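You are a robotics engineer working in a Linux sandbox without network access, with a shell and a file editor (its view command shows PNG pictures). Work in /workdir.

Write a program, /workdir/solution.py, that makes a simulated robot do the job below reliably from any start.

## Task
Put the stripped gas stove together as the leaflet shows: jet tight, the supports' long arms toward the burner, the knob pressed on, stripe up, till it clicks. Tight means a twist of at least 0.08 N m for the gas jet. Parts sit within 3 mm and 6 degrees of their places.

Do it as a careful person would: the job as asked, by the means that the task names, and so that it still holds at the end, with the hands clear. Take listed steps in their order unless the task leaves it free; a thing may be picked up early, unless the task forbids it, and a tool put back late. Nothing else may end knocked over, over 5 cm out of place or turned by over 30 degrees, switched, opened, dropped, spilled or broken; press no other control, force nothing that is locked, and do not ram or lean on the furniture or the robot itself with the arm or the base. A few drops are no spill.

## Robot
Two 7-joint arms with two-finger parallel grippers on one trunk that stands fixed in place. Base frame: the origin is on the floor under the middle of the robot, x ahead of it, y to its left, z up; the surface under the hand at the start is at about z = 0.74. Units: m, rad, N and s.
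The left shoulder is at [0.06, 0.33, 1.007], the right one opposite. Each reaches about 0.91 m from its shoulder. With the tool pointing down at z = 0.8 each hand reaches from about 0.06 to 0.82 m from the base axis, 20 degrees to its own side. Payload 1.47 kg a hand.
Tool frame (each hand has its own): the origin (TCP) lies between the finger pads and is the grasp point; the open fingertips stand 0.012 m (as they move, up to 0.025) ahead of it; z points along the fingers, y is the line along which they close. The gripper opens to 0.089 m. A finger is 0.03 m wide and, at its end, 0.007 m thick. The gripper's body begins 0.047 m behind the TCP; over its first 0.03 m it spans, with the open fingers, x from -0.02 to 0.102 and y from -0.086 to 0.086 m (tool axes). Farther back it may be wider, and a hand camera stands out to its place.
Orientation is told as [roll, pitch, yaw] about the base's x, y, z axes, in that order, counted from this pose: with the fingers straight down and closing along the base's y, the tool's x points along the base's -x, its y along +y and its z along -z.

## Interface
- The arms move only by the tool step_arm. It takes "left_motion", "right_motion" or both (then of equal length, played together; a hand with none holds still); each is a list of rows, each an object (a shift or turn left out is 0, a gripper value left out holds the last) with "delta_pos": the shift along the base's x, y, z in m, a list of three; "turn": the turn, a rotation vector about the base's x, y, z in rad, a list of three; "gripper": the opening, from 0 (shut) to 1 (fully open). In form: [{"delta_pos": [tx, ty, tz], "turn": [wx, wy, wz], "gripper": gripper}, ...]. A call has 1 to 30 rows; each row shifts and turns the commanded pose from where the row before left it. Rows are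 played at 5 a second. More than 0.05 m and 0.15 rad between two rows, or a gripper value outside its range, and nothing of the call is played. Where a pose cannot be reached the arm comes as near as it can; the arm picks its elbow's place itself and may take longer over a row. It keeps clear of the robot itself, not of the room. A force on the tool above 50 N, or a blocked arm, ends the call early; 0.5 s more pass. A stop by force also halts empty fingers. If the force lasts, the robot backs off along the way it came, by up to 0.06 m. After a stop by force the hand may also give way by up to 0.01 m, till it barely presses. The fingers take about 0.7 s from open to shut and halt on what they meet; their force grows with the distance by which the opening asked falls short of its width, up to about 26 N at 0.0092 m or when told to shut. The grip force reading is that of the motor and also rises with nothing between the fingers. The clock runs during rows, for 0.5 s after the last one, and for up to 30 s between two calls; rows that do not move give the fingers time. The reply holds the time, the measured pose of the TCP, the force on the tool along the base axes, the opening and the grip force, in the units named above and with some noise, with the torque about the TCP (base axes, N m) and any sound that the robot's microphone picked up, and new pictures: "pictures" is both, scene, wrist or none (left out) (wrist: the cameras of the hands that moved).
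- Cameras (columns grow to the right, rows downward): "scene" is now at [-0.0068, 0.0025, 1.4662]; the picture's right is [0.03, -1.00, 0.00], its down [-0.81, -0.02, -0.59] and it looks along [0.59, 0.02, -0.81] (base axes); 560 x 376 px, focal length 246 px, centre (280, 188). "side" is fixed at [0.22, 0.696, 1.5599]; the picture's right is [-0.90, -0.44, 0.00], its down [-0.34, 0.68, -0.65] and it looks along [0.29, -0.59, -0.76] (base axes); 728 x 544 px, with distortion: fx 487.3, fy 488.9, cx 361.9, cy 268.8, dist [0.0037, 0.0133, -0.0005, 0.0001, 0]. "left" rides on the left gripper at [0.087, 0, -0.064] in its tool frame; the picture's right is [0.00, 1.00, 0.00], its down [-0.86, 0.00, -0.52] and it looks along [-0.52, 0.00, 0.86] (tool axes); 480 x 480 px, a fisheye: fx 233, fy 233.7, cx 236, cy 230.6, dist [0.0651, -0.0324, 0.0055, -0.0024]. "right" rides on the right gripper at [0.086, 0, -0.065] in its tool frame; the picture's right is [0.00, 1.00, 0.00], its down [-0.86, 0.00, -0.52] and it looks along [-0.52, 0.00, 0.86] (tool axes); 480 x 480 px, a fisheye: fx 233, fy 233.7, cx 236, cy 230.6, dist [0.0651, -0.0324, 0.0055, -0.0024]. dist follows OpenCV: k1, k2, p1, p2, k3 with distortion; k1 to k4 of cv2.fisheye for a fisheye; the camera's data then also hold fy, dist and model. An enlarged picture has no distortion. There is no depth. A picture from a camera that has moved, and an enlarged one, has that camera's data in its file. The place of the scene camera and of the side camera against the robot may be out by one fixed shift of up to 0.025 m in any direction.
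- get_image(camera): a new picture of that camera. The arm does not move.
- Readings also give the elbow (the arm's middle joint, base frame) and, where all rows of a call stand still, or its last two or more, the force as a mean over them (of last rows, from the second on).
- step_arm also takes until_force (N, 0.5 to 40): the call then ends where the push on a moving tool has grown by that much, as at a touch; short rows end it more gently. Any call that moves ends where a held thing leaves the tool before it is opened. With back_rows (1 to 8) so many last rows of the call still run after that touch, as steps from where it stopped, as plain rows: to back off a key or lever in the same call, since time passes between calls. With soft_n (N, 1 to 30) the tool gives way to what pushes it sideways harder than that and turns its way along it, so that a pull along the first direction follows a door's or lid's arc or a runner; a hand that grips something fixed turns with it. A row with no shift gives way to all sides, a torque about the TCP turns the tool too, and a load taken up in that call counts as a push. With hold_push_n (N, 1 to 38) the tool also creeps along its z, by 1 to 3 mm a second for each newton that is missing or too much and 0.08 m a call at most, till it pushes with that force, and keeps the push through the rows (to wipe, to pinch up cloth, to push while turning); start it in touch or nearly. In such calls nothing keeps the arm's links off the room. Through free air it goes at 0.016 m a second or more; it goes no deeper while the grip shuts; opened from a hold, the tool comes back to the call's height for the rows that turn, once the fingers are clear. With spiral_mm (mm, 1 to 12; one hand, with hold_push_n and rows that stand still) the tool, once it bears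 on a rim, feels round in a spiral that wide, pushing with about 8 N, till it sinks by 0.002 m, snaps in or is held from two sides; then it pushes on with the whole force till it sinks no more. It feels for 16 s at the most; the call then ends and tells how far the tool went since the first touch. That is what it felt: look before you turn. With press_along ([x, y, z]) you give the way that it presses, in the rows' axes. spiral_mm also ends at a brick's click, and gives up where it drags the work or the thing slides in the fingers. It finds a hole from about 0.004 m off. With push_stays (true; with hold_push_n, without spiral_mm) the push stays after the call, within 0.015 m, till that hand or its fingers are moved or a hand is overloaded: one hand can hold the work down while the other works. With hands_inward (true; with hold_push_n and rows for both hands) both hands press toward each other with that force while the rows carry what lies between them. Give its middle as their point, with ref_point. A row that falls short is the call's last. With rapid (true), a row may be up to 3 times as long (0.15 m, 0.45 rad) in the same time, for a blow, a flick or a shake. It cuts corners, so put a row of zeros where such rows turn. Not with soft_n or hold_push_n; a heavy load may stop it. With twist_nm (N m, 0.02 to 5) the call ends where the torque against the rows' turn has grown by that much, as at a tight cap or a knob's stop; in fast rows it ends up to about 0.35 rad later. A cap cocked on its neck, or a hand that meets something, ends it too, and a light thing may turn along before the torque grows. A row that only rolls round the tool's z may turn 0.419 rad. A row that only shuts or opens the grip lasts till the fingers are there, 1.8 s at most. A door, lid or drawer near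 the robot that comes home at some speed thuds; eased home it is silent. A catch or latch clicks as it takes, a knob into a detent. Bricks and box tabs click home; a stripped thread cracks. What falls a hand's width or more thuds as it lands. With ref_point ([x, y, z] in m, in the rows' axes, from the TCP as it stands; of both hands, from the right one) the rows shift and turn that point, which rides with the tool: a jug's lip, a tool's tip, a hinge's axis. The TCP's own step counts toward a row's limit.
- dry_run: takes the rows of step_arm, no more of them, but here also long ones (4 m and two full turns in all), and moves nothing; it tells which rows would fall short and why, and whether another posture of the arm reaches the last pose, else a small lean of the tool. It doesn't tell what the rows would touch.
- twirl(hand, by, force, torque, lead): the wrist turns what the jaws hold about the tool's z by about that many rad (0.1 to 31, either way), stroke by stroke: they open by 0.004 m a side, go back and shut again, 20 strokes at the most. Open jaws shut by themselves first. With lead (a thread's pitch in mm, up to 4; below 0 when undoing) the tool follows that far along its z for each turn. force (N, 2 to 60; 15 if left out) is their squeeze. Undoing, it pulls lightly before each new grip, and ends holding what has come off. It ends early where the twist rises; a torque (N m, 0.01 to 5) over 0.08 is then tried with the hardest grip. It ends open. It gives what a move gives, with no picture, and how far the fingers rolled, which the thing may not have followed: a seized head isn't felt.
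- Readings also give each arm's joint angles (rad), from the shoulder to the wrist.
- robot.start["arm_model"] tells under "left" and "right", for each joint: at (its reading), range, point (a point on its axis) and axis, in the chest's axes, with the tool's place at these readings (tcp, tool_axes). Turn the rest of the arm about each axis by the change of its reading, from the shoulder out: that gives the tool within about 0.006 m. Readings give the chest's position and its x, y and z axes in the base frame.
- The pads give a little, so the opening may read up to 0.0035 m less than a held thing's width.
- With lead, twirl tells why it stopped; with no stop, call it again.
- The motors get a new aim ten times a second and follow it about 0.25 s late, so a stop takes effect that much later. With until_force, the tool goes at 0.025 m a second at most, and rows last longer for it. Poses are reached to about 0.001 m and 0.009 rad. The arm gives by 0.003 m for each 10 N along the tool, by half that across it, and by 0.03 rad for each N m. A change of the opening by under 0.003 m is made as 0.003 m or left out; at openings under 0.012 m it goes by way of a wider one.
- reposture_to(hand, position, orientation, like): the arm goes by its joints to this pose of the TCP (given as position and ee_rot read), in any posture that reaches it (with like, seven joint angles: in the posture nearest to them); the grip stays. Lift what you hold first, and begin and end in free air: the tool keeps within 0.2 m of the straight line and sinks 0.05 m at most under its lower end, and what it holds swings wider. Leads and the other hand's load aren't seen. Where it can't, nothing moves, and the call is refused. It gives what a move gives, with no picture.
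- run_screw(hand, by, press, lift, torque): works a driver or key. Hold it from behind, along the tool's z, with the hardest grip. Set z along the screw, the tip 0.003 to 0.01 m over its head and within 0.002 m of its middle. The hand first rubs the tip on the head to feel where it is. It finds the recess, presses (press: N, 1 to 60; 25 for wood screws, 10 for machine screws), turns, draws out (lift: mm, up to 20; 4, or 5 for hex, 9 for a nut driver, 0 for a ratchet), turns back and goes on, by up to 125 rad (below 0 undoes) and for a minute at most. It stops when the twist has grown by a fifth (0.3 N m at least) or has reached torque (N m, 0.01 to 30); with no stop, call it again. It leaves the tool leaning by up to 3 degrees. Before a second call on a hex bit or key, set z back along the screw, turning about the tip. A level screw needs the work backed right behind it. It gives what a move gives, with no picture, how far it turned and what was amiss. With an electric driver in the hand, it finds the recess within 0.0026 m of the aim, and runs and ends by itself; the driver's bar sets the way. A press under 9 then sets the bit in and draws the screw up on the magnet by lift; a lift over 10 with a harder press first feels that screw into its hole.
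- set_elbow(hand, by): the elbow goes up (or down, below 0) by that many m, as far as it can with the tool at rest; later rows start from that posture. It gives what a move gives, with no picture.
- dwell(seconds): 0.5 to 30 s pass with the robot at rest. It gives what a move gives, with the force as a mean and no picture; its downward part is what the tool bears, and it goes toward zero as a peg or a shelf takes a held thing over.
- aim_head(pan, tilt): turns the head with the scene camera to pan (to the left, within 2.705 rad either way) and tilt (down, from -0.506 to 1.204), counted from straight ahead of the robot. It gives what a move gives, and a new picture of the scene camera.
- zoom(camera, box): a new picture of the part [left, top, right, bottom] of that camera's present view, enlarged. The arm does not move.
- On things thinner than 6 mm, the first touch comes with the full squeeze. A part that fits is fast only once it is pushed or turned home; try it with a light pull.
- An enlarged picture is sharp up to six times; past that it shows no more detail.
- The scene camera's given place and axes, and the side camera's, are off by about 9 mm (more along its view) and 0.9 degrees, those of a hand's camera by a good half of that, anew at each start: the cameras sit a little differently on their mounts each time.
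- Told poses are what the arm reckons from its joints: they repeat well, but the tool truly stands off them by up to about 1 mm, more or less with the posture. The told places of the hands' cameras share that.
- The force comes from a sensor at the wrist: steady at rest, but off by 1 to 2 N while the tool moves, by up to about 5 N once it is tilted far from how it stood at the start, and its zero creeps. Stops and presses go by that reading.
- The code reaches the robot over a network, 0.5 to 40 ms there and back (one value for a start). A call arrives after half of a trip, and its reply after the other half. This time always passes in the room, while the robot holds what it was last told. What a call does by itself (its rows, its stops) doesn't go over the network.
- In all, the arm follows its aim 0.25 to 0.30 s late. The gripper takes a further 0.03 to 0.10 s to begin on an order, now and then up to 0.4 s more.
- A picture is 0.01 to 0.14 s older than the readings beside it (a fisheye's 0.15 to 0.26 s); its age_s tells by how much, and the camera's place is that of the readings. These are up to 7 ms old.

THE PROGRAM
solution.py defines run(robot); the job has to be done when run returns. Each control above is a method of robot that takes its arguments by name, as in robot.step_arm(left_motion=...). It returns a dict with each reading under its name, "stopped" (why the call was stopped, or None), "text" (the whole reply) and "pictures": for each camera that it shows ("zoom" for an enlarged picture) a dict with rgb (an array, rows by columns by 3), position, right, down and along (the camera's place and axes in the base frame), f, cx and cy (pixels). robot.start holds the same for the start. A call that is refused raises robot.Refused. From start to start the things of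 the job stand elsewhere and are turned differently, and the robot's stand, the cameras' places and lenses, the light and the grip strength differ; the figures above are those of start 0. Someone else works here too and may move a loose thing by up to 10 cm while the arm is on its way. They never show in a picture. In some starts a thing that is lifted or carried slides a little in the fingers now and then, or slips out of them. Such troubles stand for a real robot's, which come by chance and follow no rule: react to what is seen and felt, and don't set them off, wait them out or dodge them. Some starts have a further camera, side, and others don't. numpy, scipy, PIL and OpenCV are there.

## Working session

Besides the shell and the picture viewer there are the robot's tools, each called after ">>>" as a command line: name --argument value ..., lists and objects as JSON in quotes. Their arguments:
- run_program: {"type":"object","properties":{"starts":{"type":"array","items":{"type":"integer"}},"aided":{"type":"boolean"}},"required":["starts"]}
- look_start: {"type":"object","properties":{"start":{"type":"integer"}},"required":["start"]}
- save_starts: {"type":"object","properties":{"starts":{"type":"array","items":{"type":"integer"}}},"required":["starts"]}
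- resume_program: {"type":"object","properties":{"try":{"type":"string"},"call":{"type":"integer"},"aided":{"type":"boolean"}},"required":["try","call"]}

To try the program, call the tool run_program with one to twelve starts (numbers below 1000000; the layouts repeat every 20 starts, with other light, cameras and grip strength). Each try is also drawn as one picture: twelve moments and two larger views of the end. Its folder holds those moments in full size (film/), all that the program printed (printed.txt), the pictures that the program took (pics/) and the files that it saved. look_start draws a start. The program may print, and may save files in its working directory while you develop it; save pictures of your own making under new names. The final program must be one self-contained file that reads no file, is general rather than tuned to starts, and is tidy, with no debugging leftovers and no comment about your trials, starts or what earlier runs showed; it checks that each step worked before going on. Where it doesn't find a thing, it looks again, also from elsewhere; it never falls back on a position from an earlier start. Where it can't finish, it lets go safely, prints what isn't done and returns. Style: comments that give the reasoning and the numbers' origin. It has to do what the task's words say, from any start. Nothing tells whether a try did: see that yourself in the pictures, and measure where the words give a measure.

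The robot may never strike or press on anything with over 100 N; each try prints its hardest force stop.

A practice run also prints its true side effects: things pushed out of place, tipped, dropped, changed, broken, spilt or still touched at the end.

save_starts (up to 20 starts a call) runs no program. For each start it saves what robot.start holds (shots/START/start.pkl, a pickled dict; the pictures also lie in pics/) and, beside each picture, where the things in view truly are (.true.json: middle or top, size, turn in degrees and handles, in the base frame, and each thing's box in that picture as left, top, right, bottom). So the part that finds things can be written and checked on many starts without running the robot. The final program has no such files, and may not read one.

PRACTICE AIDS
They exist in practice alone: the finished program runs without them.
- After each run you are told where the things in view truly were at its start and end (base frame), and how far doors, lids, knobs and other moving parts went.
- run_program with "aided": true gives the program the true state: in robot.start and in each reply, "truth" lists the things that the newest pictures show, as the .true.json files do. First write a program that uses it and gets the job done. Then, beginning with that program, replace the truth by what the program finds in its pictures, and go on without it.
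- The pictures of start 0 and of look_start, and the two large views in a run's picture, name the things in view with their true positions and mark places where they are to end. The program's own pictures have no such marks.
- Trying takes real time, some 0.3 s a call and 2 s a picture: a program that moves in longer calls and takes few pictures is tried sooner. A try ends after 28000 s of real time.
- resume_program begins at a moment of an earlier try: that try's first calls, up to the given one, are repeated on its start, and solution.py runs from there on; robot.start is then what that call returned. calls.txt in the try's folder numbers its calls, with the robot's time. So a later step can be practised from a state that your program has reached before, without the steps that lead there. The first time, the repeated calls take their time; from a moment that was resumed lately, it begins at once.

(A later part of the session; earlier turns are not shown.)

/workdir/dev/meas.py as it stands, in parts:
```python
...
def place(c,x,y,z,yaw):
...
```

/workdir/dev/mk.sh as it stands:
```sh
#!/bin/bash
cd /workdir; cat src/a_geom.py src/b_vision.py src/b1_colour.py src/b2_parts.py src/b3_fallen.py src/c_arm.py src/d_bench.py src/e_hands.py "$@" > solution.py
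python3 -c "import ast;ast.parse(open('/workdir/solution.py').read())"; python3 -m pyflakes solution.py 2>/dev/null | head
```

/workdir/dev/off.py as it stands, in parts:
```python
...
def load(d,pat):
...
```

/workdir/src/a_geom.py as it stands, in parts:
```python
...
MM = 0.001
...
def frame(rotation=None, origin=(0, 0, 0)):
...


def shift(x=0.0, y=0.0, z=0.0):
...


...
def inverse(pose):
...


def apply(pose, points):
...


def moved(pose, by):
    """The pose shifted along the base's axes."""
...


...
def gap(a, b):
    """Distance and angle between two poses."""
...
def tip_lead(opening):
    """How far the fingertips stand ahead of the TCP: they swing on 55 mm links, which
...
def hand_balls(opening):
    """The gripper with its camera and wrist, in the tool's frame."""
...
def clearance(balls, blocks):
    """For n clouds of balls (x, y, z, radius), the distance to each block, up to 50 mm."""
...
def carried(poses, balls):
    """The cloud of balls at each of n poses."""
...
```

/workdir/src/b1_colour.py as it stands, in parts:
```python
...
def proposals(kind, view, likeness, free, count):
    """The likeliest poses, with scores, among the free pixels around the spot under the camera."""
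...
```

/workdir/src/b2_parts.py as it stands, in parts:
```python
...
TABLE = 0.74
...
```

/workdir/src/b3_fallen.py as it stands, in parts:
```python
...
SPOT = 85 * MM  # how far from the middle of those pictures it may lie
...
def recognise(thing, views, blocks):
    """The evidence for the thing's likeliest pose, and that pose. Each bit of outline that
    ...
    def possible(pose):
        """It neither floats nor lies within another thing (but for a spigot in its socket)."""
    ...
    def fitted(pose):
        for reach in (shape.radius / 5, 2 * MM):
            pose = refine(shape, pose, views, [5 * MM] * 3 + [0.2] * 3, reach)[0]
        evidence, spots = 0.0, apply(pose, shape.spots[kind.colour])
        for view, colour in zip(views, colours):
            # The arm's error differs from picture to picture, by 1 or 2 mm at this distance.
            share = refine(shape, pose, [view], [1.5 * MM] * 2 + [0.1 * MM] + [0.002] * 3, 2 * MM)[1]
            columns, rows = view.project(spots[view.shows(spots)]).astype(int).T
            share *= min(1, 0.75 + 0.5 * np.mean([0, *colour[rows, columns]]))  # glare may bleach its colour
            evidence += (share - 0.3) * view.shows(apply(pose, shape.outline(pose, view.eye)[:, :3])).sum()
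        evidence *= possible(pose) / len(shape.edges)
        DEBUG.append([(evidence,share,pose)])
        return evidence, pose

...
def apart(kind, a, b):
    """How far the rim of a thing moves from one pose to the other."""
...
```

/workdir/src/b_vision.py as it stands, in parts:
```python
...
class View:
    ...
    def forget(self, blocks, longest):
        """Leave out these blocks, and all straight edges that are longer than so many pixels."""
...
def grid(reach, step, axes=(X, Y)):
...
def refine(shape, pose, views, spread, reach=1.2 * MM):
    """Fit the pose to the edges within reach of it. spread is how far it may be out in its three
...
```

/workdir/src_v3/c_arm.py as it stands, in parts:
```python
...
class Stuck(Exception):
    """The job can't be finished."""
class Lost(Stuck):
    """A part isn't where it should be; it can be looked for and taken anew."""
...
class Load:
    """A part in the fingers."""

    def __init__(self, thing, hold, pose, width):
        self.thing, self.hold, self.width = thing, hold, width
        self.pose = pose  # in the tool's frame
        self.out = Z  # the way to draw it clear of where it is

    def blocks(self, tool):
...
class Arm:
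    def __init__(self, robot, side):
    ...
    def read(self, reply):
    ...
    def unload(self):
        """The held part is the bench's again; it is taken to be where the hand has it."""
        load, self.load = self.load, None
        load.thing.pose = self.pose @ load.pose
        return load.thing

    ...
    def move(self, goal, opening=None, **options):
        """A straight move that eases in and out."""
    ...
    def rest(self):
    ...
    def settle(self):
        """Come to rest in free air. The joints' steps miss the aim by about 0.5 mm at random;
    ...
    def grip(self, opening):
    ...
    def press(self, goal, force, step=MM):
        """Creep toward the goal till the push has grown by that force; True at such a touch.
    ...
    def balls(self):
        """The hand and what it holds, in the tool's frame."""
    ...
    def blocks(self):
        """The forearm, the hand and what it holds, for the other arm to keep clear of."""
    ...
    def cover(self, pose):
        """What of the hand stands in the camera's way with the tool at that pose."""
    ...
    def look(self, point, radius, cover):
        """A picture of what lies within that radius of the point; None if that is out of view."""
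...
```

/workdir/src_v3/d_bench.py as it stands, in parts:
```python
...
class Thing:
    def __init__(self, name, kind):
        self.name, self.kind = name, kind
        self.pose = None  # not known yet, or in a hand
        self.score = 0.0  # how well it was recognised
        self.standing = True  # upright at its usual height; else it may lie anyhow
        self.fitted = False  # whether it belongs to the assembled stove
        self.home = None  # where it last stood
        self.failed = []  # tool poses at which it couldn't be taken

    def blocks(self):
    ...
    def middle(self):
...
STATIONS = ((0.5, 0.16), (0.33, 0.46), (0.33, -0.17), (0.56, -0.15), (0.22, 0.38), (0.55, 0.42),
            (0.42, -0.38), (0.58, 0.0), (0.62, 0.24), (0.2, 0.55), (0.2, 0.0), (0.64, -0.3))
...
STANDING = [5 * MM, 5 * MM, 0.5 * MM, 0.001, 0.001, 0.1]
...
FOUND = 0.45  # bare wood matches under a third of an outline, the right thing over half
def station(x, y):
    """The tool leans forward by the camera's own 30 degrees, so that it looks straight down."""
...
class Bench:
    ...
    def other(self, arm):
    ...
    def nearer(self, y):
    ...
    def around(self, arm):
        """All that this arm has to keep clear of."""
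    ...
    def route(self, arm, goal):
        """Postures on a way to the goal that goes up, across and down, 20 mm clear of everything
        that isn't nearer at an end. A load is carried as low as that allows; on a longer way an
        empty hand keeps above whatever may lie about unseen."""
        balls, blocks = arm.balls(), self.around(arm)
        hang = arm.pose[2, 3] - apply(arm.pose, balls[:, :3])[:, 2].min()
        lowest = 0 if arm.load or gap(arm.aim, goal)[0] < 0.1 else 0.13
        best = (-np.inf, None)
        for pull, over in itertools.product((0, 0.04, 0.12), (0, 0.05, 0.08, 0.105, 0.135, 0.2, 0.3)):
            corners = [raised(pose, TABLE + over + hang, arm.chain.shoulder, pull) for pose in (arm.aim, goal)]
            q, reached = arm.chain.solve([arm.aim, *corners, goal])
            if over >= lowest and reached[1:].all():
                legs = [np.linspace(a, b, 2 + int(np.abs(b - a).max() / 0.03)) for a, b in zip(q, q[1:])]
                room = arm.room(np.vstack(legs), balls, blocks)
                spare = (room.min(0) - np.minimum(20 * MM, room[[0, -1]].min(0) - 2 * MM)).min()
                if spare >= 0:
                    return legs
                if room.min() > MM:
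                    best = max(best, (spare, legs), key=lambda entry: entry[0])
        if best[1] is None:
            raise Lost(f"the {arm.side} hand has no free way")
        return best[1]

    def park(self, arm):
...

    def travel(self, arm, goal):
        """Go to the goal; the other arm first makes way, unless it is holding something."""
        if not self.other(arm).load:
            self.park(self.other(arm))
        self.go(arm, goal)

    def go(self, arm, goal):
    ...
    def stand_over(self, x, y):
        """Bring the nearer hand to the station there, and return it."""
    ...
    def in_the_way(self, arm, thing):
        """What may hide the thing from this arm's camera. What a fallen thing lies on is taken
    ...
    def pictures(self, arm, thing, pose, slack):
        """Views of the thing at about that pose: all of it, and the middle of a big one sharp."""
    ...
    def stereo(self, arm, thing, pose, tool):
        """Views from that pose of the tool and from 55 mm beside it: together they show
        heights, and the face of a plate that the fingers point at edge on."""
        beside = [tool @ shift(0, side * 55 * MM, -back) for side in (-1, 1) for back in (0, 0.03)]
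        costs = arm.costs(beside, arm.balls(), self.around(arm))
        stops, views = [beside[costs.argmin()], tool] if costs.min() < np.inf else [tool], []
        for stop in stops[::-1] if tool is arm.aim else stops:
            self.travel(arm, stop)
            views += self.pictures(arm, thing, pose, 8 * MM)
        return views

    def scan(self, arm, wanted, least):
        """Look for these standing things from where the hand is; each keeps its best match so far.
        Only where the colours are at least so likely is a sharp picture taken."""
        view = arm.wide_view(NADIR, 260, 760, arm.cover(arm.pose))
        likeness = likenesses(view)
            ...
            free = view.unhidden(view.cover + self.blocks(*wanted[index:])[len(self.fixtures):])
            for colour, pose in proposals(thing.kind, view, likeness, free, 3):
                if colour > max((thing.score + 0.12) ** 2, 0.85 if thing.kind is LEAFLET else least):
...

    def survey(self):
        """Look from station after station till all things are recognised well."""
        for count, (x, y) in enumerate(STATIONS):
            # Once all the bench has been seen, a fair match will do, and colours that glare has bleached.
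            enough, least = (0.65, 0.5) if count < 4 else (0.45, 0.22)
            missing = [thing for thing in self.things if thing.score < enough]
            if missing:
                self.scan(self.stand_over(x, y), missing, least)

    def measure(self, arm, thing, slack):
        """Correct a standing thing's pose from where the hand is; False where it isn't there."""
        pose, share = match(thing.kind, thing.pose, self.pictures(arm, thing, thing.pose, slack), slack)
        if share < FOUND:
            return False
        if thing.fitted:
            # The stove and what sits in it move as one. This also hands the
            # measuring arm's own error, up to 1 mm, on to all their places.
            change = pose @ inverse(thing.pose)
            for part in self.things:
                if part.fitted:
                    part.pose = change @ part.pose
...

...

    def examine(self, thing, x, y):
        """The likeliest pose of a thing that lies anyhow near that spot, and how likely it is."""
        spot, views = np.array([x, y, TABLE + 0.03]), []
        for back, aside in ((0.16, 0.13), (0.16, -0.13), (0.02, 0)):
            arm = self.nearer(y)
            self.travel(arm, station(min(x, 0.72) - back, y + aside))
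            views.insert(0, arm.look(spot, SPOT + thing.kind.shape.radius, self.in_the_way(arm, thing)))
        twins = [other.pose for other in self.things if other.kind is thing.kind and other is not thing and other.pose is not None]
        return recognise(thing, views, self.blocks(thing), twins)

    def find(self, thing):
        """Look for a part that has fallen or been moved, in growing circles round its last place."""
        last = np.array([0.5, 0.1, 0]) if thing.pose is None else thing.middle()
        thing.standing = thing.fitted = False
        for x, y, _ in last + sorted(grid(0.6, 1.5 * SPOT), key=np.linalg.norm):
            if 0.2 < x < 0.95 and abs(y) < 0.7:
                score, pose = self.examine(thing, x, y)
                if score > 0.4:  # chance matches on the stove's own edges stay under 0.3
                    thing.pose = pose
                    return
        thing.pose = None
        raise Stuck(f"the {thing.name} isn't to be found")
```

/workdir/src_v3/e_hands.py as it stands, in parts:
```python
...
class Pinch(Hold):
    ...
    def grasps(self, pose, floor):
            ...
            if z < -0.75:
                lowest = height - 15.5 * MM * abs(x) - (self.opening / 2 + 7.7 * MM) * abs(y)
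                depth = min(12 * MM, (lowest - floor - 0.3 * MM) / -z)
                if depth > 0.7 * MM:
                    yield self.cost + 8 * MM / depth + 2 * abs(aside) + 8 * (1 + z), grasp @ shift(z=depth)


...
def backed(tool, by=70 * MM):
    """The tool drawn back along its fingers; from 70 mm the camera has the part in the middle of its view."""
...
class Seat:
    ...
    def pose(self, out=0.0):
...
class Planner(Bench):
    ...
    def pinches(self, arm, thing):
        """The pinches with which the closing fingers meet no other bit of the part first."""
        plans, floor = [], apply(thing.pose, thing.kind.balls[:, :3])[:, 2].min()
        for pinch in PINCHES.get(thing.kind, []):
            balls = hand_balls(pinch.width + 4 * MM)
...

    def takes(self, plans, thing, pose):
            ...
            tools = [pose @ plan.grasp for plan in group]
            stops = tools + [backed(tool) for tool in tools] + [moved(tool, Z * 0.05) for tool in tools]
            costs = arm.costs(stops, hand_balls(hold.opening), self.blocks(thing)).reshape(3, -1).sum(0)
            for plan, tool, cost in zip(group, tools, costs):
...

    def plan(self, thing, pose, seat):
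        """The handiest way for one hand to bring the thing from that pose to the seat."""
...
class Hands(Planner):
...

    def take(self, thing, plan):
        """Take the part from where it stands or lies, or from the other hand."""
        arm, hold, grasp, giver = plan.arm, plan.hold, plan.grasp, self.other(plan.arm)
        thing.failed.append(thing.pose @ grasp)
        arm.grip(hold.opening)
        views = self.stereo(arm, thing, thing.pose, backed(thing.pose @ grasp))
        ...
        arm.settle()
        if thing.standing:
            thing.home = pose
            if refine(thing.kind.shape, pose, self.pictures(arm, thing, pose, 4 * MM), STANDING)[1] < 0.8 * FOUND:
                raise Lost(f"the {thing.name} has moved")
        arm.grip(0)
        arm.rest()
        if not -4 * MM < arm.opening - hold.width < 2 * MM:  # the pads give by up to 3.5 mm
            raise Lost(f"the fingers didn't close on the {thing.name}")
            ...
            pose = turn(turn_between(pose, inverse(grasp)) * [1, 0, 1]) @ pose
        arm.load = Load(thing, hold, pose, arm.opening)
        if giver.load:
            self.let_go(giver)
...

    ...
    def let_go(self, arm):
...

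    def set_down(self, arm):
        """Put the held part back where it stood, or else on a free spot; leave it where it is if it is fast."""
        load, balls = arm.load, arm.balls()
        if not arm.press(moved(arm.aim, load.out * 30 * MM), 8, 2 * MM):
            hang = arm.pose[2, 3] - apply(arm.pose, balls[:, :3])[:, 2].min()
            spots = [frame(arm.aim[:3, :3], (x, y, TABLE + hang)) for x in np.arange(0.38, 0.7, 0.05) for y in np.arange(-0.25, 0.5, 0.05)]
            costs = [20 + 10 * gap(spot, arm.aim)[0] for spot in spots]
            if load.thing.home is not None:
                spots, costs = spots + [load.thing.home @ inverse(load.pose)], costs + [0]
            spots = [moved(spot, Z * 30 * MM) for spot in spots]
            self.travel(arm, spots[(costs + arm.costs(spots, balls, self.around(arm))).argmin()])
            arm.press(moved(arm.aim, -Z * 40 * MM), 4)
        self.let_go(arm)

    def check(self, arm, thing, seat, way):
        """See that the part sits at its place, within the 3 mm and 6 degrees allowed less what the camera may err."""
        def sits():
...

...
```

```bash
cd /workdir; python3 - <<'E'
import re
def sub(f,a,b,c=1):
    s=open(f).read(); assert s.count(a)>=1,(f,a); open(f,'w').write(s.replace(a,b,c))
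f='src/d_bench.py'
sub(f,"""        self.failed = []  # tool poses at which it couldn't be taken
""","""        self.last = None  # where it was before it had to be looked for
        self.doubts = []  # poses in which it then seemed to lie, but didn't
        self.failed = []  # tool poses at which it couldn't be taken
""")
sub(f,'''    def travel(self, arm, goal):
        """Go to the goal; the other arm first makes way, unless it is holding something."""
        if not self.other(arm).load:
            self.park(self.other(arm))
        self.go(arm, goal)
''','''    def make_way(self, arm):
        """The other arm goes aside, unless it is holding something."""
        if not self.other(arm).load:
            self.park(self.other(arm))

    def travel(self, arm, goal):
        self.make_way(arm)
        self.go(arm, goal)
''')
sub(f,'''        beside = [tool @ shift(0, side * 55 * MM, -back) for side in (-1, 1) for back in (0, 0.03)]
        costs = arm.costs(beside, arm.balls(), self.around(arm))
''','''        self.make_way(arm)
        offsets = np.array(list(itertools.product((0, -30, 30), (-55, 55), (0, -30, -60)))) * MM
        beside = [tool @ shift(*offset) for offset in offsets]
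        costs = arm.costs(beside, arm.balls(), self.around(arm)) + np.abs(offsets).sum(1) / (10 * MM)
''')
sub(f,'''    def scan(self, arm, wanted, least):''','''    def scan(self, arm, wanted, least, tries):''')
sub(f,'''proposals(thing.kind, view, likeness, free, 3)''','''proposals(thing.kind, view, likeness, free, tries)''')
s=open(f).read()
a=s.index('    def survey(self):'); b=s.index('    def measure(self')
s=s[:a]+'''    def survey(self):
        """Look from station after station till all things are recognised well. Once all the bench
        has been seen, a fair match will do, and colours that glare has bleached; at last any colour."""
        for stations, enough, least, tries in ((STATIONS[:4], 0.65, 0.5, 3), (STATIONS[4:], 0.45, 0.22, 3), (STATIONS, 0.2, 0.08, 10)):
            for x, y in stations:
                missing = [thing for thing in self.things if thing.score < enough]
                if missing:
                    self.scan(self.stand_over(x, y), missing, least, tries)

'''+s[b:]
a=s.index('    def examine(self')
s=s[:a]+'''    def examine(self, thing, x, y):
        """The evidence for the likeliest pose of a thing that lies anyhow near that spot, and that pose."""
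        arm, radius, views = self.nearer(y), thing.kind.shape.radius, []
        twins = [block for other in self.things if other.kind is thing.kind and other is not thing for block in other.blocks()]
        for back, aside in ((0.16, 0.13), (0.16, -0.13), (0.02, 0)):
            self.travel(arm, station(min(x, 0.72) - back, y + aside))
            view = arm.look(np.array([x, y, TABLE + 0.03]), SPOT + radius, self.in_the_way(arm, thing))
            view.forget(arm.cover(arm.pose) + twins, 2.2 * radius * view.focal / (view.eye[2] - TABLE - 0.06))
            views.insert(0, view)
        return recognise(thing, views, self.blocks(thing))

    def find(self, thing):
        """Look for a part that has fallen or been moved, in growing circles round its last place.
        A weak match is only believed once the spots around have shown no better one."""
        if not thing.doubts:
            thing.last = np.array([0.5, 0.1, 0]) if thing.pose is None else thing.middle()
        thing.standing = thing.fitted = False
        spots = thing.last + sorted(grid(0.4, 1.5 * SPOT), key=np.linalg.norm)
        best = (0.0, None)
        for count, (x, y, _) in enumerate(spot for spot in spots if 0.2 < spot[0] < 0.95 and abs(spot[1]) < 0.7):
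            best = max(best, self.examine(thing, x, y), key=operator.itemgetter(0))
            if best[0] > max(0.36, 0.6 - 0.05 * count):  # chance matches on other things' edges reach about 0.3
                thing.pose = best[1]
                return
        thing.pose = None
        raise Stuck(f"the {thing.name} isn't to be found")
'''
open(f,'w').write(s)
f='src/b3_fallen.py'
sub(f,'''        evidence *= possible(pose) / len(shape.edges)
''','''        evidence *= possible(pose) / len(shape.edges)
        evidence *= 0.6 ** sum(apart(kind, pose, doubt) < shape.radius / 2 for doubt in thing.doubts)
''')
f='src/c_arm.py'
sub(f,'''        load.thing.pose = self.pose @ load.pose
''','''        load.thing.pose, load.thing.doubts = self.pose @ load.pose, []
''')
E
sleep 420; cat view/all30.txt | cut -c1-150
```

```text
025:200/x_024_SUPPORT 0.25 ok off 14 err [0. 0. 1.] tilt 34/34 | 0.25/0.60@0 0.10/0.22@168 12s
025:200/x_021_KNOB 0.84 ok off 26 err [ 1. -0. -1.] tilt 90/90 | 0.84/0.73@0 0.80/0.76@76 15s
025:200/x_028_CAP 0.89 ok off 7 err [1. 1. 2.] tilt 169/165 | 0.89/0.68@0 0.74/0.90@98 11s
025:200/x_031_CUP 0.95 ok off 19 err [-1. -1.  0.] tilt 88/85 | 0.95/0.75@0 0.68/0.73@4 14s
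025:200/x_034_CROWN 0.54 ok off 47 err [-0. -0.  2.] tilt 89/90 | 0.54/0.65@0 0.23/0.40@94 13s
025:200/x_037_IGNITER 3.05 ok off 33 err [-3. -3. -2.] tilt 91/90 | 3.05/0.90@0 2.03/0.54@11 12s
025:200/x_040_JET 1.24 ok off 6 err [-1. -0. -1.] tilt 2/0 | 1.24/0.77@0 0.66/0.53@39 9s
025:200/x_043_SUPPORT 0.93 ok off 35 err [ 1. -1. -2.] tilt 90/90 | 0.93/0.80@0 0.05/0.00@244 12s
025:200/x_046_SUPPORT 0.98 ok off 43 err [ 2.  0. -0.] tilt 90/90 | 0.98/0.93@0 0.45/1.00@321 12s
026:211/x_015_CROWN 0.20 GHOST off 530 err [ 300. -520.   55.] tilt 120/0 | 0.20/0.72@0 0.16/0.69@192 12s
026:211/x_016_CROWN 0.03 GHOST off 658 err [ 318. -754.    1.] tilt 109/0 | 0.03/0.37@0 0.01/0.23@211 12s
026:211/x_017_CROWN 0.19 GHOST off 529 err [  57. -523.   32.] tilt 85/0 | 0.19/0.30@0 0.18/0.50@171 12s
026:211/x_018_CROWN 0.00 GHOST off 530 err [ 435. -478.   -1.] tilt 97/0 | 0.00/0.00@0 0.00/0.00@74 7s
026:211/x_019_CROWN 0.01 GHOST off 402 err [ 158. -370.    5.] tilt 76/0 | 0.01/0.21@0 0.01/0.41@191 12s
026:211/x_020_CROWN 0.05 GHOST off 659 err [ 178. -770.    1.] tilt 71/0 | 0.05/0.42@0 0.05/0.30@90 12s
026:211/x_021_CROWN 0.08 GHOST off 659 err [ 320. -751.   -0.] tilt 102/0 | 0.08/0.39@0 0.06/0.61@307 11s
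026:211/x_022_CROWN 0.11 GHOST off 402 err [  43. -490.   44.] tilt 85/0 | 0.11/0.39@0 0.07/0.33@13 11s
026:211/x_023_CROWN 0.02 GHOST off 402 err [ 422. -475.   29.] tilt 84/0 | 0.02/0.37@0 0.01/0.41@96 8s
026:211/x_024_CROWN 0.07 GHOST off 786 err [ 286. -870.   34.] tilt 167/0 | 0.07/0.30@0 0.04/0.26@12 10s
026:211/x_026_CROWN 0.04 GHOST off 530 err [ 426. -550.   25.] tilt 137/0 | 0.04/0.58@0 0.04/0.46@90 8s
026:211/x_025_CROWN 0.23 GHOST off 531 err [  81. -617.  -11.] tilt 76/0 | 0.23/0.51@0 0.21/0.48@10 12s
026:211/x_027_CROWN 0.02 GHOST off 275 err [ 318. -265.  -10.] tilt 50/0 | 0.02/0.46@0 0.02/0.48@5 12s
026:211/x_028_CROWN 0.04 GHOST off 787 err [ 180. -786.   -1.] tilt 111/0 | 0.04/0.38@0 0.02/0.30@5 13s
026:211/x_029_CROWN 0.04 GHOST off 786 err [ 285. -871.   33.] tilt 170/0 | 0.04/0.33@0 0.04/0.45@171 11s
026:211/x_030_CROWN 0.06 GHOST off 658 err [  14. -704.  -21.] tilt 89/0 | 0.06/0.33@0 0.04/0.34@13 12s
026:211/x_031_CROWN 0.13 GHOST off 658 err [ 431. -566.   85.] tilt 105/0 | 0.13/0.48@0 0.13/0.46@8 10s
026:211/x_032_CROWN 0.13 GHOST off 403 err [  39. -487.   58.] tilt 83/0 | 0.13/0.37@0 0.13/0.35@6 11s
026:211/x_033_CROWN 0.04 GHOST off 496 err [ 418. -442.   64.] tilt 86/0 | 0.04/0.37@0 0.02/0.35@96 8s
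026:211/x_034_CROWN 0.08 GHOST off 275 err [ 186. -224.   91.] tilt 98/0 | 0.08/0.22@0 0.04/0.41@225 12s
026:211/x_035_CROWN 0.07 GHOST off 361 err [ 413. -237.   30.] tilt 75/0 | 0.07/0.30@0 0.04/0.27@96 10s
026:211/x_036_CROWN 0.06 GHOST off 785 err [  15. -698.  -21.] tilt 96/0 | 0.06/0.33@0 0.00/0.36@6 12s
026:211/x_037_CROWN 0.04 GHOST off 786 err [ 633. -876.   -9.] tilt 58/0 | 0.04/0.43@0 0.03/0.29@21 12s
026:211/x_038_CROWN 0.10 GHOST off 274 err [  37. -161.   -3.] tilt 101/0 | 0.10/0.35@0 0.07/0.52@101 12s
026:211/x_039_CROWN 0.06 GHOST off 496 err [ 427. -232.    7.] tilt 100/0 | 0.06/0.47@0 0.05/0.39@106 9s
026:211/x_041_CROWN 0.04 GHOST off 636 err [ 567. -599.   40.] tilt 61/0 | 0.04/0.00@0 -0.00/0.00@131 8s
026:211/x_040_CROWN 0.08 GHOST off 914 err [ 284. -873.   39.] tilt 6/0 | 0.08/0.39@0 0.05/0.31@96 9s
026:211/x_042_CROWN 0.07 GHOST off 234 err [247. -73.  -2.] tilt 163/0 | 0.07/0.33@0 0.06/0.46@91 13s
026:211/x_043_CROWN 0.09 GHOST off 914 err [ 177. -787.    6.] tilt 71/0 | 0.09/0.32@0 0.05/0.00@96 13s
026:211/x_044_CROWN 0.08 GHOST off 915 err [ 286. -869.   34.] tilt 168/0 | 0.08/0.43@0 0.04/0.38@12 9s
026:211/x_045_CROWN 0.05 GHOST off 660 err [ 555. -604.   -8.] tilt 68/0 | 0.05/0.00@0 0.04/0.00@102 10s
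026:211/x_046_CROWN 0.01 GHOST off 635 err [ 707. -514.   10.] tilt 146/0 | 0.01/0.00@0 0.01/0.00@94 8s
026:211/x_047_CROWN 0.09 GHOST off 147 err [  16. -114.   11.] tilt 95/0 | 0.09/0.40@0 0.07/0.51@217 12s
026:211/x_048_CROWN 0.13 GHOST off 361 err [ 414. -245.   -8.] tilt 75/0 | 0.13/0.56@0 0.10/0.57@96 12s
026:211/x_049_CROWN 0.00 GHOST off 913 err [  53. -854.  -21.] tilt 13/0 | 0.00/0.45@0 -0.00/0.00@97 13s
026:211/x_050_CROWN 0.07 GHOST off 915 err [ 628. -957.    2.] tilt 66/0 | 0.07/0.28@0 0.06/0.28@95 13s
026:211/x_051_CROWN 0.14 GHOST off 786 err [ 620. -872.    5.] tilt 125/0 | 0.14/0.50@0 0.09/0.45@96 13s
026:211/x_052_CROWN 0.03 GHOST off 636 err [ 502. -163.   73.] tilt 71/0 | 0.03/0.14@0 0.02/0.13@96 7s
026:211/x_054_CROWN 0.14 GHOST off 495 err [ 407. -227.   13.] tilt 92/0 | 0.14/0.31@0 0.12/0.30@98 10s
026:211/x_053_CROWN 0.20 GHOST off 147 err [  17. -108.    3.] tilt 97/0 | 0.20/0.41@0 0.15/0.35@9 13s
026:211/x_056_CROWN 0.11 GHOST off 234 err [247. -70.  -3.] tilt 162/0 | 0.11/0.42@0 0.06/0.40@94 11s
026:211/x_055_CROWN 0.06 GHOST off 1042 err [  351. -1151.    13.] tilt 61/0 | 0.06/0.34@0 0.04/0.39@100 13s
026:211/x_057_CROWN -0.00 GHOST off 1040 err [  174. -1035.   -22.] tilt 62/0 | -0.00/0.17@0 -0.00/0.28@7 13s
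026:211/x_058_CROWN 0.09 GHOST off 1042 err [  293. -1177.   -20.] tilt 120/0 | 0.09/0.52@0 0.01/0.37@100 13s
026:211/x_059_CROWN 0.20 WRONG off 106 err [  4.  -4. -13.] tilt 30/0 | 0.20/0.55@0 0.18/0.62@6 12s
026:211/x_060_CROWN 0.06 GHOST off 362 err [ 368. -103.   16.] tilt 92/0 | 0.06/0.21@0 0.06/0.23@130 12s
026:211/x_062_CROWN 0.13 GHOST off 636 err [ 630. -168.    8.] tilt 115/0 | 0.13/0.27@0 0.11/0.27@7 10s
026:211/x_061_CROWN 0.16 GHOST off 915 err [ 625. -813.   -3.] tilt 55/0 | 0.16/0.45@0 0.07/0.41@96 12s
026:211/x_063_CROWN 0.02 GHOST off 1041 err [  -20. -1108.   -17.] tilt 85/0 | 0.02/0.34@0 0.00/0.41@97 12s
026:211/x_064_CROWN 0.05 GHOST off 1042 err [  633. -1002.   -13.] tilt 125/0 | 0.05/0.42@0 0.01/0.45@95 12s
026:211/x_065_CROWN 0.67 ok off 20 err [-0.  0. -0.] tilt 2/0 | 0.67/0.86@0 0.45/0.62@94 9s
026:211/x_066_CROWN 0.07 GHOST off 496 err [526. 123.  -4.] tilt 112/0 | 0.07/0.00@0 0.06/0.00@29 11s
026:211/x_067_CROWN 0.04 GHOST off 1168 err [  300. -1240.    -0.] tilt 88/0 | 0.04/0.38@0 0.03/0.34@47 12s
026:211/x_068_CROWN 0.11 GHOST off 1041 err [ 634. -926.  -14.] tilt 122/0 | 0.11/0.46@0 0.10/0.43@11 12s
026:211/x_069_CROWN 0.03 GHOST off 636 err [639.  65. -17.] tilt 122/0 | 0.03/0.31@0 0.03/0.29@4 11s
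026:211/x_070_CROWN 0.06 GHOST off 1168 err [  186. -1194.    10.] tilt 108/0 | 0.06/0.27@0 0.04/0.29@122 12s
026:211/x_071_CROWN 0.18 GHOST off 1169 err [  308. -1259.    12.] tilt 81/0 | 0.18/0.26@0 0.16/0.27@97 12s
026:211/x_072_CROWN 0.13 GHOST off 1169 err [  -19. -1106.   -21.] tilt 100/0 | 0.13/0.43@0 0.13/0.48@97 12s
026:211/x_073_CROWN -0.00 GHOST off 1168 err [  451. -1261.   -25.] tilt 100/0 | -0.00/0.00@0 -0.00/0.11@115 12s
026:211/x_074_CROWN 0.03 GHOST off 1171 err [  623. -1167.    21.] tilt 56/0 | 0.03/0.38@0 0.01/0.34@264 12s
027:211/x_024_JET 1.30 ok off 27 err [ 1. -0.  1.] tilt 1/0 | 1.30/0.92@0 1.07/0.85@38 9s
027:211/x_079_COVER 1.51 ok off 1 err [ 2. -0.  5.] tilt 2/2 | 1.51/0.88@0 1.51/0.88@420 9s
027:211/x_082_COVER 1.49 ok off 1 err [2. 0. 5.] tilt 2/2 | 1.49/0.84@0 1.49/0.84@420 9s
027:211/x_085_COVER 1.65 ok off 1 err [ 2. -0.  5.] tilt 1/2 | 1.65/0.92@0 1.64/0.91@420 9s
027:211/x_092_COVER 1.53 ok off 1 err [ 0. -0.  5.] tilt 2/2 | 1.53/0.84@0 1.53/0.84@420 9s
027:211/x_095_COVER 1.54 ok off 1 err [ 0. -1.  5.] tilt 2/2 | 1.54/0.84@0 1.54/0.84@420 9s
027:211/x_098_COVER 1.56 ok off 1 err [ 0. -0.  5.] tilt 2/2 | 1.56/0.85@0 1.56/0.85@420 8s
027:211/x_105_COVER 1.44 ok off 1 err [ 2. -1.  5.] tilt 2/2 | 1.44/0.86@0 1.43/0.84@5 10s
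027:211/x_108_COVER 1.52 ok off 1 err [ 2. -0.  5.] tilt 1/2 | 1.52/0.88@0 1.52/0.87@420 9s
028:1010/x_027_JET 1.27 ok off 0 err [ 0. -1.  1.] tilt 1/0 | 1.27/0.84@0 1.20/0.75@38 9s
028:1010/x_044_CUP 0.82 ok off 56 err [-3.  0.  3.] tilt 70/70 | 0.82/0.65@0 0.66/0.66@6 12s
028:12/x_031_PAN 1.53 ok off 88 err [1. 0. 1.] tilt 0/0 | 1.53/0.82@0 1.34/0.76@230 13s
```

```bash
cd /workdir; python3 - <<'E'
def sub(f,a,b,c=1):
    s=open(f).read(); assert s.count(a)>=1,(f,a); open(f,'w').write(s.replace(a,b,c))
f='src/e_hands.py'
sub(f,'''        thing.failed.append(thing.pose @ grasp)
''','''        thing.failed.append(thing.pose @ grasp)
''')
sub(f,'''        if share < FOUND:
            raise Lost(f"the {thing.name} has moved")
        thing.pose = pose
        arm.move(backed(pose @ grasp, 40 * MM))
        if arm.press(pose @ grasp, 6, 4 * MM) and gap(arm.pose, pose @ grasp)[0] > 2.5 * MM:
            raise Lost(f"the fingers met something on their way to the {thing.name}")
        arm.settle()
''','''        if share < FOUND:
            thing.doubts += [] if thing.standing else [thing.pose]
            raise Lost(f"the {thing.name} has moved")
        thing.pose = pose
        self.reach_for(thing, plan)
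''')
sub(f,'''        arm.grip(0)
        arm.rest()
        if not -4''','''        arm.grip(hold.width - 10 * MM)  # enough for the full squeeze
        arm.rest()
        if not -4''')
sub(f,'''    def take(self, thing, plan):''','''    def reach_for(self, thing, plan):
        """Bring the open fingers round the part. Where it lies so flat that they need all its
        height, they feel for the floor, and rise again by as much as they will sink in closing."""
        arm, hold, goal = plan.arm, plan.hold, thing.pose @ plan.grasp
        arm.move(backed(goal, 40 * MM))
        if self.other(arm).load or lowest(goal, hand_balls(hold.width)) > lowest(thing.pose, thing.kind.balls) + 2 * MM:
            arm.press(goal, 6, 4 * MM)
        else:
            sink = tip_lead(hold.width) - tip_lead(hold.opening)
            if not arm.press(backed(goal, 5 * MM), 6, 4 * MM):
                arm.press(backed(goal, -sink - 2.5 * MM), 3)
            arm.move(backed(arm.aim, sink))
        arm.settle()
        if (inverse(arm.pose) @ goal)[2, 3] > 2.5 * MM:
            raise Lost(f"the fingers met something on their way to the {thing.name}")

    def take(self, thing, plan):''')
sub(f,'''        plans, floor = [], apply(thing.pose, thing.kind.balls[:, :3])[:, 2].min()
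''','''        plans, floor = [], lowest(thing.pose, thing.kind.balls)
''')
sub(f,'''                lowest = height - 15.5 * MM * abs(x) - (self.opening / 2 + 7.7 * MM) * abs(y)
                depth = min(12 * MM, (lowest - floor - 0.3 * MM) / -z)
''','''                corner = height - 15.5 * MM * abs(x) - (self.opening / 2 + 7.7 * MM) * abs(y)
                depth = min(12 * MM, (corner - floor - 0.3 * MM) / -z)
''')
sub(f,'''            stops = tools + [backed(tool) for tool in tools] + [moved(tool, Z * 0.05) for tool in tools]
''','''            # The last 2 mm are left to the sense of touch.
            stops = [backed(tool, by) for by in (2 * MM, 70 * MM) for tool in tools] + [moved(tool, Z * 0.05) for tool in tools]
''')
s=open(f).read()
a=s.index('    def set_down(self'); b=s.index('    def check(self')
s=s[:a]+'''    def set_down(self, arm):
        """Put the held part back where it stood, or else in the open; leave it where it is if it is fast."""
        load, balls, blocks = arm.load, arm.balls(), self.around(arm)
        if not arm.press(moved(arm.aim, load.out * 30 * MM), 8, 2 * MM):
            height = TABLE + arm.pose[2, 3] - lowest(arm.pose, balls)
            spots = [frame(arm.aim[:3, :3], (x, y, height)) for x in np.arange(0.45, 0.7, 0.03) for y in np.arange(-0.3, 0.5, 0.03)]
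            room = clearance(carried(spots, balls), self.blocks()[len(self.fixtures):]).min(1)
            costs = list(40 - room / (2.5 * MM) + [10 * gap(spot, arm.aim)[0] for spot in spots])
            if load.thing.standing:
                spots, costs = spots + [load.thing.home @ inverse(load.pose)], costs + [0]
            spots = [moved(spot, Z * 30 * MM) for spot in spots]
            self.travel(arm, spots[(costs + arm.costs(spots, balls, blocks)).argmin()])
            arm.press(moved(arm.aim, -Z * 45 * MM), 4)
        self.let_go(arm)

'''+s[b:]
open(f,'w').write(s)
f='src/a_geom.py'
s=open(f).read()
s+='''

def lowest(pose, balls):
    """The height of the cloud's lowest point at that pose."""
    return apply(pose, balls[:, :3])[:, 2].min()
'''
open(f,'w').write(s)
f='src/d_bench.py'
sub(f,'''        hang = arm.pose[2, 3] - apply(arm.pose, balls[:, :3])[:, 2].min()
        lowest = 0 if''','''        hang = arm.pose[2, 3] - lowest(arm.pose, balls)
        least = 0 if''')
sub(f,'''if over >= lowest and''','''if over >= least and''')
E
grep -n "home" src/*.py | head; sed -n 1,40p dev/t20.py | cut -c1-200; tail -n +80 view/all30.txt | awk '$3!="GHOST" || $2>0.24' | cut -c1-150
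```

```text
src/d_bench.py:14:        self.home = None  # where it last stood
src/e_hands.py:251:            thing.home = pose
src/e_hands.py:331:                spots, costs = spots + [load.thing.home @ inverse(load.pose)], costs + [0]
src/f_job.py:149:        clicked, home = bool(arm.heard), arm.pose
src/f_job.py:150:        any(arm.lean(-4 * seat.inward()) < 2 or gap(arm.pose, home)[0] > 3 * MM for _ in range(8))
src/f_job.py:151:        fast = gap(arm.pose, home)[0] < 3 * MM
src/f_job.py:157:            raise Lost("the knob didn't click home")
"offline: plans on all layouts, and steadying"
import sys
exec(open('/workdir/dev/off.py').read())
for f in('c_arm','d_bench','e_hands','f_job'): exec(open('/workdir/src/%s.py'%f).read())
class Fake: pass
LEAF={0:(.75,.13,-94),1:(.65,.24,-93),2:(.71,.13,-96),3:(.74,.25,-92),5:(.74,.18,-90),6:(.75,.27,-91),7:(.68,.24,-94),8:(.69,.17,-90),9:(.81,.25,-84),4:(.88,.18,-90)}
def setq(a,tool):
    a.pose=a.aim=tool; a.joints=a.chain.solve([tool])[0][0]
def world(s):
    r=Fake(); r.start=pickle.load(open(f'/workdir/shots/{s}/start.pkl','rb')); B=Job(r)
    for a in B.arms.values(): setq(a,parked(a.side))
    for n,p in alltruth(s):
        if n=='leaflet': continue
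        if n=='pan support': t=B.add('support',SUPPORT); B.supports.append(t)
        else: t=[t for t in B.things if t.kind is NAMES[n]][0]
        t.pose=p
    if s in LEAF: x,y,a=LEAF[s]; B.things[1].pose=flat(x,y,TABLE,math.radians(a))
    st=B.stove
    if B.rack.pose is None: B.rack.pose=flat(*np.mean([t.pose[:2,3] for t in B.supports],0),TABLE,yaw_of(B.supports[0].pose))
    B.seats={'jet':Seat(st,shift(z=.030),9),'igniter':Seat(st,shift(.041,0,.022),19),'pan':Seat(st,shift(z=.053),34),'cup':Seat(st,shift(z=.030),39),'crown':Seat(st,shift(z=.0745),7),'cap':Seat(st,shi
      'cover':Seat(st,shift(.1532,0,.070),8),'knob':Seat(st,shift(.1468,-.1335,.0413),10,out=-Y)}
    return B
def pname(p): return '--' if p.arm is None else '%s%s%d/%d'%(p.arm.side[0],'*'*(p.hold.cost>0),round(math.degrees(angle_between(p.grasp[:3,2],-Z))),p.cost)
if __name__=='__main__':
  for s in map(int,sys.argv[1:]):
    B=world(s); out=[]; t0=time.time()
    def do(t,seat):
        p=B.plan(t,t.pose,seat); t.pose=seat.pose(); out.append(pname(p)); return p
    for n in('jet','igniter','pan','cup','crown','cap'): do(getattr(B,n),B.seats[n])
    sup=list(B.supports); seats=sorted([Seat(B.pan,sl,13) for sl in SLOTS],key=lambda z:gap(z.pose(),B.rack.pose)[0]); out.append('|')
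    while seats:
        z=seats.pop(); t,way=B.way_to(z,sup,seats); sup.remove(t)
        for k,w in enumerate(way): do(t,w); out[-1]=('>' if k else '')+out[-1]
    out.append('|'); do(B.cover,B.seats['cover']); p=do(B.knob,B.seats['knob'])
    setq(p.arm,B.knob.pose@p.grasp); p.arm.opening=p.hold.width; h=B.other(p.arm)
    h.grip=lambda o:None; h.press=lambda *a:True; h.lean=lambda *a:0
    B.travel=lambda a,g:out.append('steady %s %d'%(apply(inverse(B.stove.pose),g[:3,3]).round(3)*1e3,math.degrees(angle_between(g[:3,2],-Z)))) or B.route(a,g)
    try: B.steady(h)
    except Stuck as e: out.append(str(e))
    print(s,' '.join(out),'%.0fs'%(time.time()-t0),flush=True)
028:1010/x_044_CUP 0.82 ok off 56 err [-3.  0.  3.] tilt 70/70 | 0.82/0.65@0 0.66/0.66@6 12s
028:12/x_031_PAN 1.53 ok off 88 err [1. 0. 1.] tilt 0/0 | 1.53/0.82@0 1.34/0.76@230 13s
028:2011/x_023_JET 1.31 ok off 0 err [ 0. -1. -0.] tilt 0/0 | 1.31/0.94@0 1.09/0.85@39 9s
028:2011/x_030_IGNITER 2.16 ok off 0 err [-1. -1. -3.] tilt 1/0 | 2.16/0.86@0 1.41/0.77@8 11s
028:2011/x_047_CROWN 0.67 ok off 1 err [0. 0. 0.] tilt 1/0 | 0.67/0.84@0 0.41/0.59@97 13s
028:2011/x_051_CROWN 0.60 ok off 2 err [ 0. -0.  1.] tilt 2/0 | 0.60/0.78@0 0.38/0.55@95 10s
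028:2011/x_060_CAP 0.79 ok off 1 err [ 0.  0. -1.] tilt 1/0 | 0.79/0.94@0 0.55/0.54@101 9s
029:1018/x_027_JET 1.36 ok off 2 err [-0.  0.  1.] tilt 1/0 | 1.36/0.84@0 1.12/0.70@38 9s
029:1018/x_030_JET 0.78 ok off 12 err [-0.  1. -1.] tilt 94/90 | 0.78/0.71@0 0.67/0.51@27 9s
029:1018/x_032_JET 0.86 ok off 2 err [-0.  0.  0.] tilt 92/90 | 0.86/0.76@0 0.52/0.42@33 9s
029:1018/x_034_JET 0.82 ok off 2 err [-1.  0. -0.] tilt 91/90 | 0.82/0.75@0 0.56/0.67@33 9s
029:1018/x_049_CUP 0.28 GHOST off 53 err [-19.  50.  31.] tilt 81/66 | 0.28/0.49@0 0.27/0.55@120 13s
```

```bash
cd /workdir; python3 - <<'E'
def sub(f,a,b,c=1):
    s=open(f).read(); assert s.count(a)>=1,(f,a); open(f,'w').write(s.replace(a,b,c))
sub('src/d_bench.py','''        self.home = None  # where it last stood
''','')
f='src/e_hands.py'
sub(f,'''        if thing.standing:
            thing.home = pose
            if refine(thing.kind.shape, pose, self.pictures(arm, thing, pose, 4 * MM), STANDING)[1] < 0.8 * FOUND:
                raise Lost(f"the {thing.name} has moved")
''','''        if thing.standing and refine(thing.kind.shape, pose, self.pictures(arm, thing, pose, 4 * MM), STANDING)[1] < 0.8 * FOUND:
            raise Lost(f"the {thing.name} has moved")
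''')
sub(f,'''        arm.load = Load(thing, hold, pose, arm.opening)
''','''        arm.load = Load(thing, hold, pose, arm.opening, None if giver.load or isinstance(hold, Pinch) else thing.pose)
''')
sub(f,'''            if load.thing.standing:
                spots, costs = spots + [load.thing.home @ inverse(load.pose)], costs + [0]''','''            if load.home is not None:
                spots, costs = spots + [load.home @ inverse(load.pose)], costs + [0]''')
f='src/c_arm.py'
sub(f,'''    def __init__(self, thing, hold, pose, width):
        self.thing, self.hold, self.width = thing, hold, width
        self.pose = pose  # in the tool's frame
''','''    def __init__(self, thing, hold, pose, width, home):
        self.thing, self.hold, self.width = thing, hold, width
        self.pose = pose  # in the tool's frame
        self.home = home  # where it stood, if it can be put back there
''')
E
sleep 500; tail -n +90 view/all30.txt | awk '$3!="GHOST" || $2>0.24 || $5<90' | cut -c1-150; wc -l view/all30.txt
```

```text
029:1018/x_030_JET 0.78 ok off 12 err [-0.  1. -1.] tilt 94/90 | 0.78/0.71@0 0.67/0.51@27 9s
029:1018/x_032_JET 0.86 ok off 2 err [-0.  0.  0.] tilt 92/90 | 0.86/0.76@0 0.52/0.42@33 9s
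029:1018/x_034_JET 0.82 ok off 2 err [-1.  0. -0.] tilt 91/90 | 0.82/0.75@0 0.56/0.67@33 9s
029:1018/x_049_CUP 0.28 GHOST off 53 err [-19.  50.  31.] tilt 81/66 | 0.28/0.49@0 0.27/0.55@120 13s
029:1018/x_052_CUP 0.32 GHOST off 87 err [-15.  49.  26.] tilt 81/66 | 0.32/0.63@0 0.26/0.42@120 13s
029:1018/x_053_CUP 0.46 GHOST off 89 err [-16.  68.  23.] tilt 104/66 | 0.46/0.58@0 0.37/0.66@121 13s
029:1018/x_055_CUP 0.52 GHOST off 60 err [-16.  51.  19.] tilt 101/66 | 0.52/0.64@0 0.39/0.72@119 13s
029:1018/x_057_CUP 0.25 GHOST off 49 err [25. 64. 31.] tilt 102/66 | 0.25/0.66@0 0.24/0.88@14 12s
029:1018/x_059_CUP 0.60 GHOST off 49 err [-22.  50.  14.] tilt 105/66 | 0.60/0.85@0 0.36/0.63@123 13s
029:5002/x_096_PAN 0.29 GHOST off 400 err [-231. -337.   23.] tilt 90/0 | 0.29/0.55@0 0.29/0.55@460 15s
029:5002/x_100_PAN 0.36 GHOST off 272 err [-231. -308.  -12.] tilt 90/0 | 0.36/0.90@0 0.25/0.37@457 15s
029:5002/x_101_PAN 0.37 GHOST off 527 err [-141. -468.   47.] tilt 98/0 | 0.37/0.39@0 0.30/0.40@463 16s
029:5002/x_104_PAN 0.38 GHOST off 272 err [  27. -301.   -1.] tilt 106/0 | 0.38/0.69@0 0.35/0.62@462 15s
029:5002/x_106_PAN 0.42 GHOST off 400 err [-445. -395.   20.] tilt 99/0 | 0.42/0.73@0 0.34/0.63@388 15s
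029:5002/x_109_IGNITER 0.79 WRONG off 86 err [ 4. -3.  9.] tilt 166/0 | 0.79/0.76@0 0.44/0.00@18 12s
029:5002/x_115_PAN 0.52 GHOST off 451 err [-362. -483.   54.] tilt 91/0 | 0.52/0.69@0 0.46/0.68@16 16s
029:5002/x_117_PAN 0.33 GHOST off 310 err [-257. -242.  -13.] tilt 76/0 | 0.33/0.72@0 0.31/0.67@451 15s
029:5002/x_120_PAN 0.33 GHOST off 367 err [-261. -350.    8.] tilt 75/0 | 0.33/0.73@0 0.26/0.33@575 15s
029:5002/x_122_PAN 0.30 GHOST off 310 err [-258. -219.   -5.] tilt 75/0 | 0.30/0.60@0 0.27/0.66@412 15s
029:5005/x_051_SUPPORT 0.59 ok off 1 err [ 0. -0.  2.] tilt 1/0 | 0.59/0.71@0 0.41/0.75@152 11s
029:5005/x_060_SUPPORT 1.34 ok off 70 err [ 1.  1. -1.] tilt 90/90 | 1.34/0.80@0 0.26/0.46@247 12s
029:5005/x_064_SUPPORT 1.30 ok off 5 err [ 1.  2. -1.] tilt 89/90 | 1.30/0.75@0 0.38/0.50@192 12s
029:5005/x_066_SUPPORT 1.35 ok off 2 err [ 1.  2. -0.] tilt 90/90 | 1.35/0.77@0 0.41/0.51@210 13s
029:5005/x_070_SUPPORT 1.31 ok off 3 err [ 1.  2. -1.] tilt 90/90 | 1.31/0.75@0 0.37/0.51@192 12s
029:5005/x_075_SUPPORT 0.82 ok off 64 err [0. 1. 1.] tilt 119/119 | 0.82/0.87@0 0.59/0.67@7 13s
029:5005/x_085_SUPPORT 0.95 ok off 9 err [0. 1. 0.] tilt 180/180 | 0.95/0.84@0 0.75/0.69@4 11s
029:5005/x_087_SUPPORT 1.09 ok off 6 err [0. 1. 1.] tilt 179/180 | 1.09/0.88@0 0.87/0.74@5 12s
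029:5005/x_100_SUPPORT 1.18 ok off 15 err [-0.  1.  0.] tilt 102/101 | 1.18/0.75@0 0.04/0.29@198 14s
029:5008/x_054_SUPPORT 0.69 ok off 2 err [-1.  1. -2.] tilt 3/0 | 0.69/0.70@0 0.56/0.73@6 14s
029:5008/x_059_SUPPORT 1.11 ok off 29 err [-1. -1. -2.] tilt 87/90 | 1.11/0.83@0 -0.00/0.00@247 12s
029:5008/x_060_SUPPORT 0.77 ok off 98 err [-1.  1. -1.] tilt 90/90 | 0.77/0.95@0 0.49/0.65@162 12s
029:5008/x_062_SUPPORT 1.06 ok off 3 err [-1. -1. -2.] tilt 90/90 | 1.06/0.86@0 0.09/0.38@270 13s
029:5008/x_063_SUPPORT 0.58 ok off 128 err [-1.  1.  1.] tilt 89/90 | 0.58/0.95@0 0.30/0.68@267 14s
029:5008/x_072_SUPPORT 0.34 GHOST off 42 err [ 0. 26. 22.] tilt 128/40 | 0.34/0.35@0 0.32/0.39@180 14s
029:5008/x_078_SUPPORT 0.89 ok off 111 err [-1.  1. -0.] tilt 40/40 | 0.89/0.66@0 0.20/0.44@239 13s
029:5008/x_083_SUPPORT 0.95 ok off 114 err [-1.  1. -0.] tilt 40/40 | 0.95/0.73@0 0.25/0.40@116 13s
029:5008/x_088_SUPPORT 0.33 GHOST off 123 err [-132.  -50.  -28.] tilt 127/40 | 0.33/0.64@0 0.24/0.51@8 13s
029:5008/x_093_SUPPORT 0.94 ok off 33 err [-0. -1. -0.] tilt 88/90 | 0.94/0.75@0 0.73/0.54@263 12s
029:5008/x_097_SUPPORT 0.90 ok off 4 err [-1. -0. -0.] tilt 88/90 | 0.90/0.80@0 0.89/0.57@265 11s
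029:5008/x_101_SUPPORT 0.92 ok off 3 err [-1.  0. -1.] tilt 90/90 | 0.92/0.61@0 0.84/0.62@268 12s
029:5008/x_105_SUPPORT 0.92 ok off 4 err [ 0. -1. -1.] tilt 91/90 | 0.92/0.72@0 0.89/0.57@268 11s
029:5008/x_110_SUPPORT 0.98 ok off 2 err [-1.  1. -1.] tilt 40/40 | 0.98/0.78@0 0.18/0.48@195 12s
029:5008/x_113_SUPPORT 0.25 WRONG off 60 err [  1. -12.  11.] tilt 149/40 | 0.25/0.48@0 0.14/0.49@188 13s
029:5008/x_114_SUPPORT 1.06 ok off 81 err [-1.  1. -1.] tilt 40/40 | 1.06/0.79@0 0.48/0.53@156 12s
029:5009/x_042_CAP 0.99 ok off 6 err [ 0.  0. -2.] tilt 0/0 | 0.99/0.96@0 0.83/0.63@101 9s
029:5009/x_051_SUPPORT 0.70 ok off 26 err [ 0. -0. -1.] tilt 60/60 | 0.70/0.99@0 0.48/0.86@162 13s
029:5009/x_056_SUPPORT 1.02 ok off 73 err [-1. -1. -1.] tilt 90/90 | 1.02/0.96@0 0.22/0.65@325 12s
029:5009/x_058_SUPPORT 1.24 ok off 2 err [0. 0. 1.] tilt 88/90 | 1.24/0.94@0 0.14/0.62@173 12s
029:5009/x_062_SUPPORT 1.16 ok off 15 err [-0. -0.  0.] tilt 87/87 | 1.16/0.68@0 0.19/0.42@152 12s
029:5009/x_067_SUPPORT 0.69 ok off 36 err [-1. -2. -2.] tilt 65/64 | 0.69/0.68@0 0.30/0.49@158 11s
029:5009/x_068_SUPPORT 0.58 ok off 91 err [ 0. -0. -1.] tilt 64/64 | 0.58/0.69@0 0.12/0.51@191 12s
029:5009/x_071_SUPPORT 0.27 GHOST off 163 err [54. 82. 13.] tilt 28/64 | 0.27/0.74@0 0.20/0.55@150 10s
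029:5009/x_076_SUPPORT 0.28 GHOST off 150 err [-139.   25.  -31.] tilt 134/5 | 0.28/0.60@0 0.19/0.45@37 11s
029:5009/x_086_SUPPORT 0.96 ok off 17 err [-0. -0. -1.] tilt 85/90 | 0.96/0.84@0 0.56/0.59@184 12s
029:5009/x_087_SUPPORT 0.29 GHOST off 139 err [-132.   24.  -44.] tilt 119/5 | 0.29/0.64@0 0.20/0.61@12 12s
029:5009/x_088_SUPPORT 0.50 WRONG off 111 err [-4. 10.  6.] tilt 66/65 | 0.50/0.50@0 0.40/0.50@8 11s
029:5009/x_089_SUPPORT 0.90 ok off 86 err [-1. -1. -1.] tilt 88/90 | 0.90/0.85@0 0.37/0.55@349 12s
029:5009/x_094_SUPPORT 0.87 ok off 10 err [-2. -1. -1.] tilt 64/64 | 0.87/0.83@0 0.55/0.57@162 12s
029:5009/x_098_SUPPORT 0.53 ok off 41 err [-2. -1.  1.] tilt 63/64 | 0.53/0.60@0 0.42/0.47@157 12s
029:5009/x_104_SUPPORT 0.82 ok off 64 err [-1. -1.  0.] tilt 64/64 | 0.82/0.84@0 0.53/0.51@162 12s
176 view/all30.txt
```

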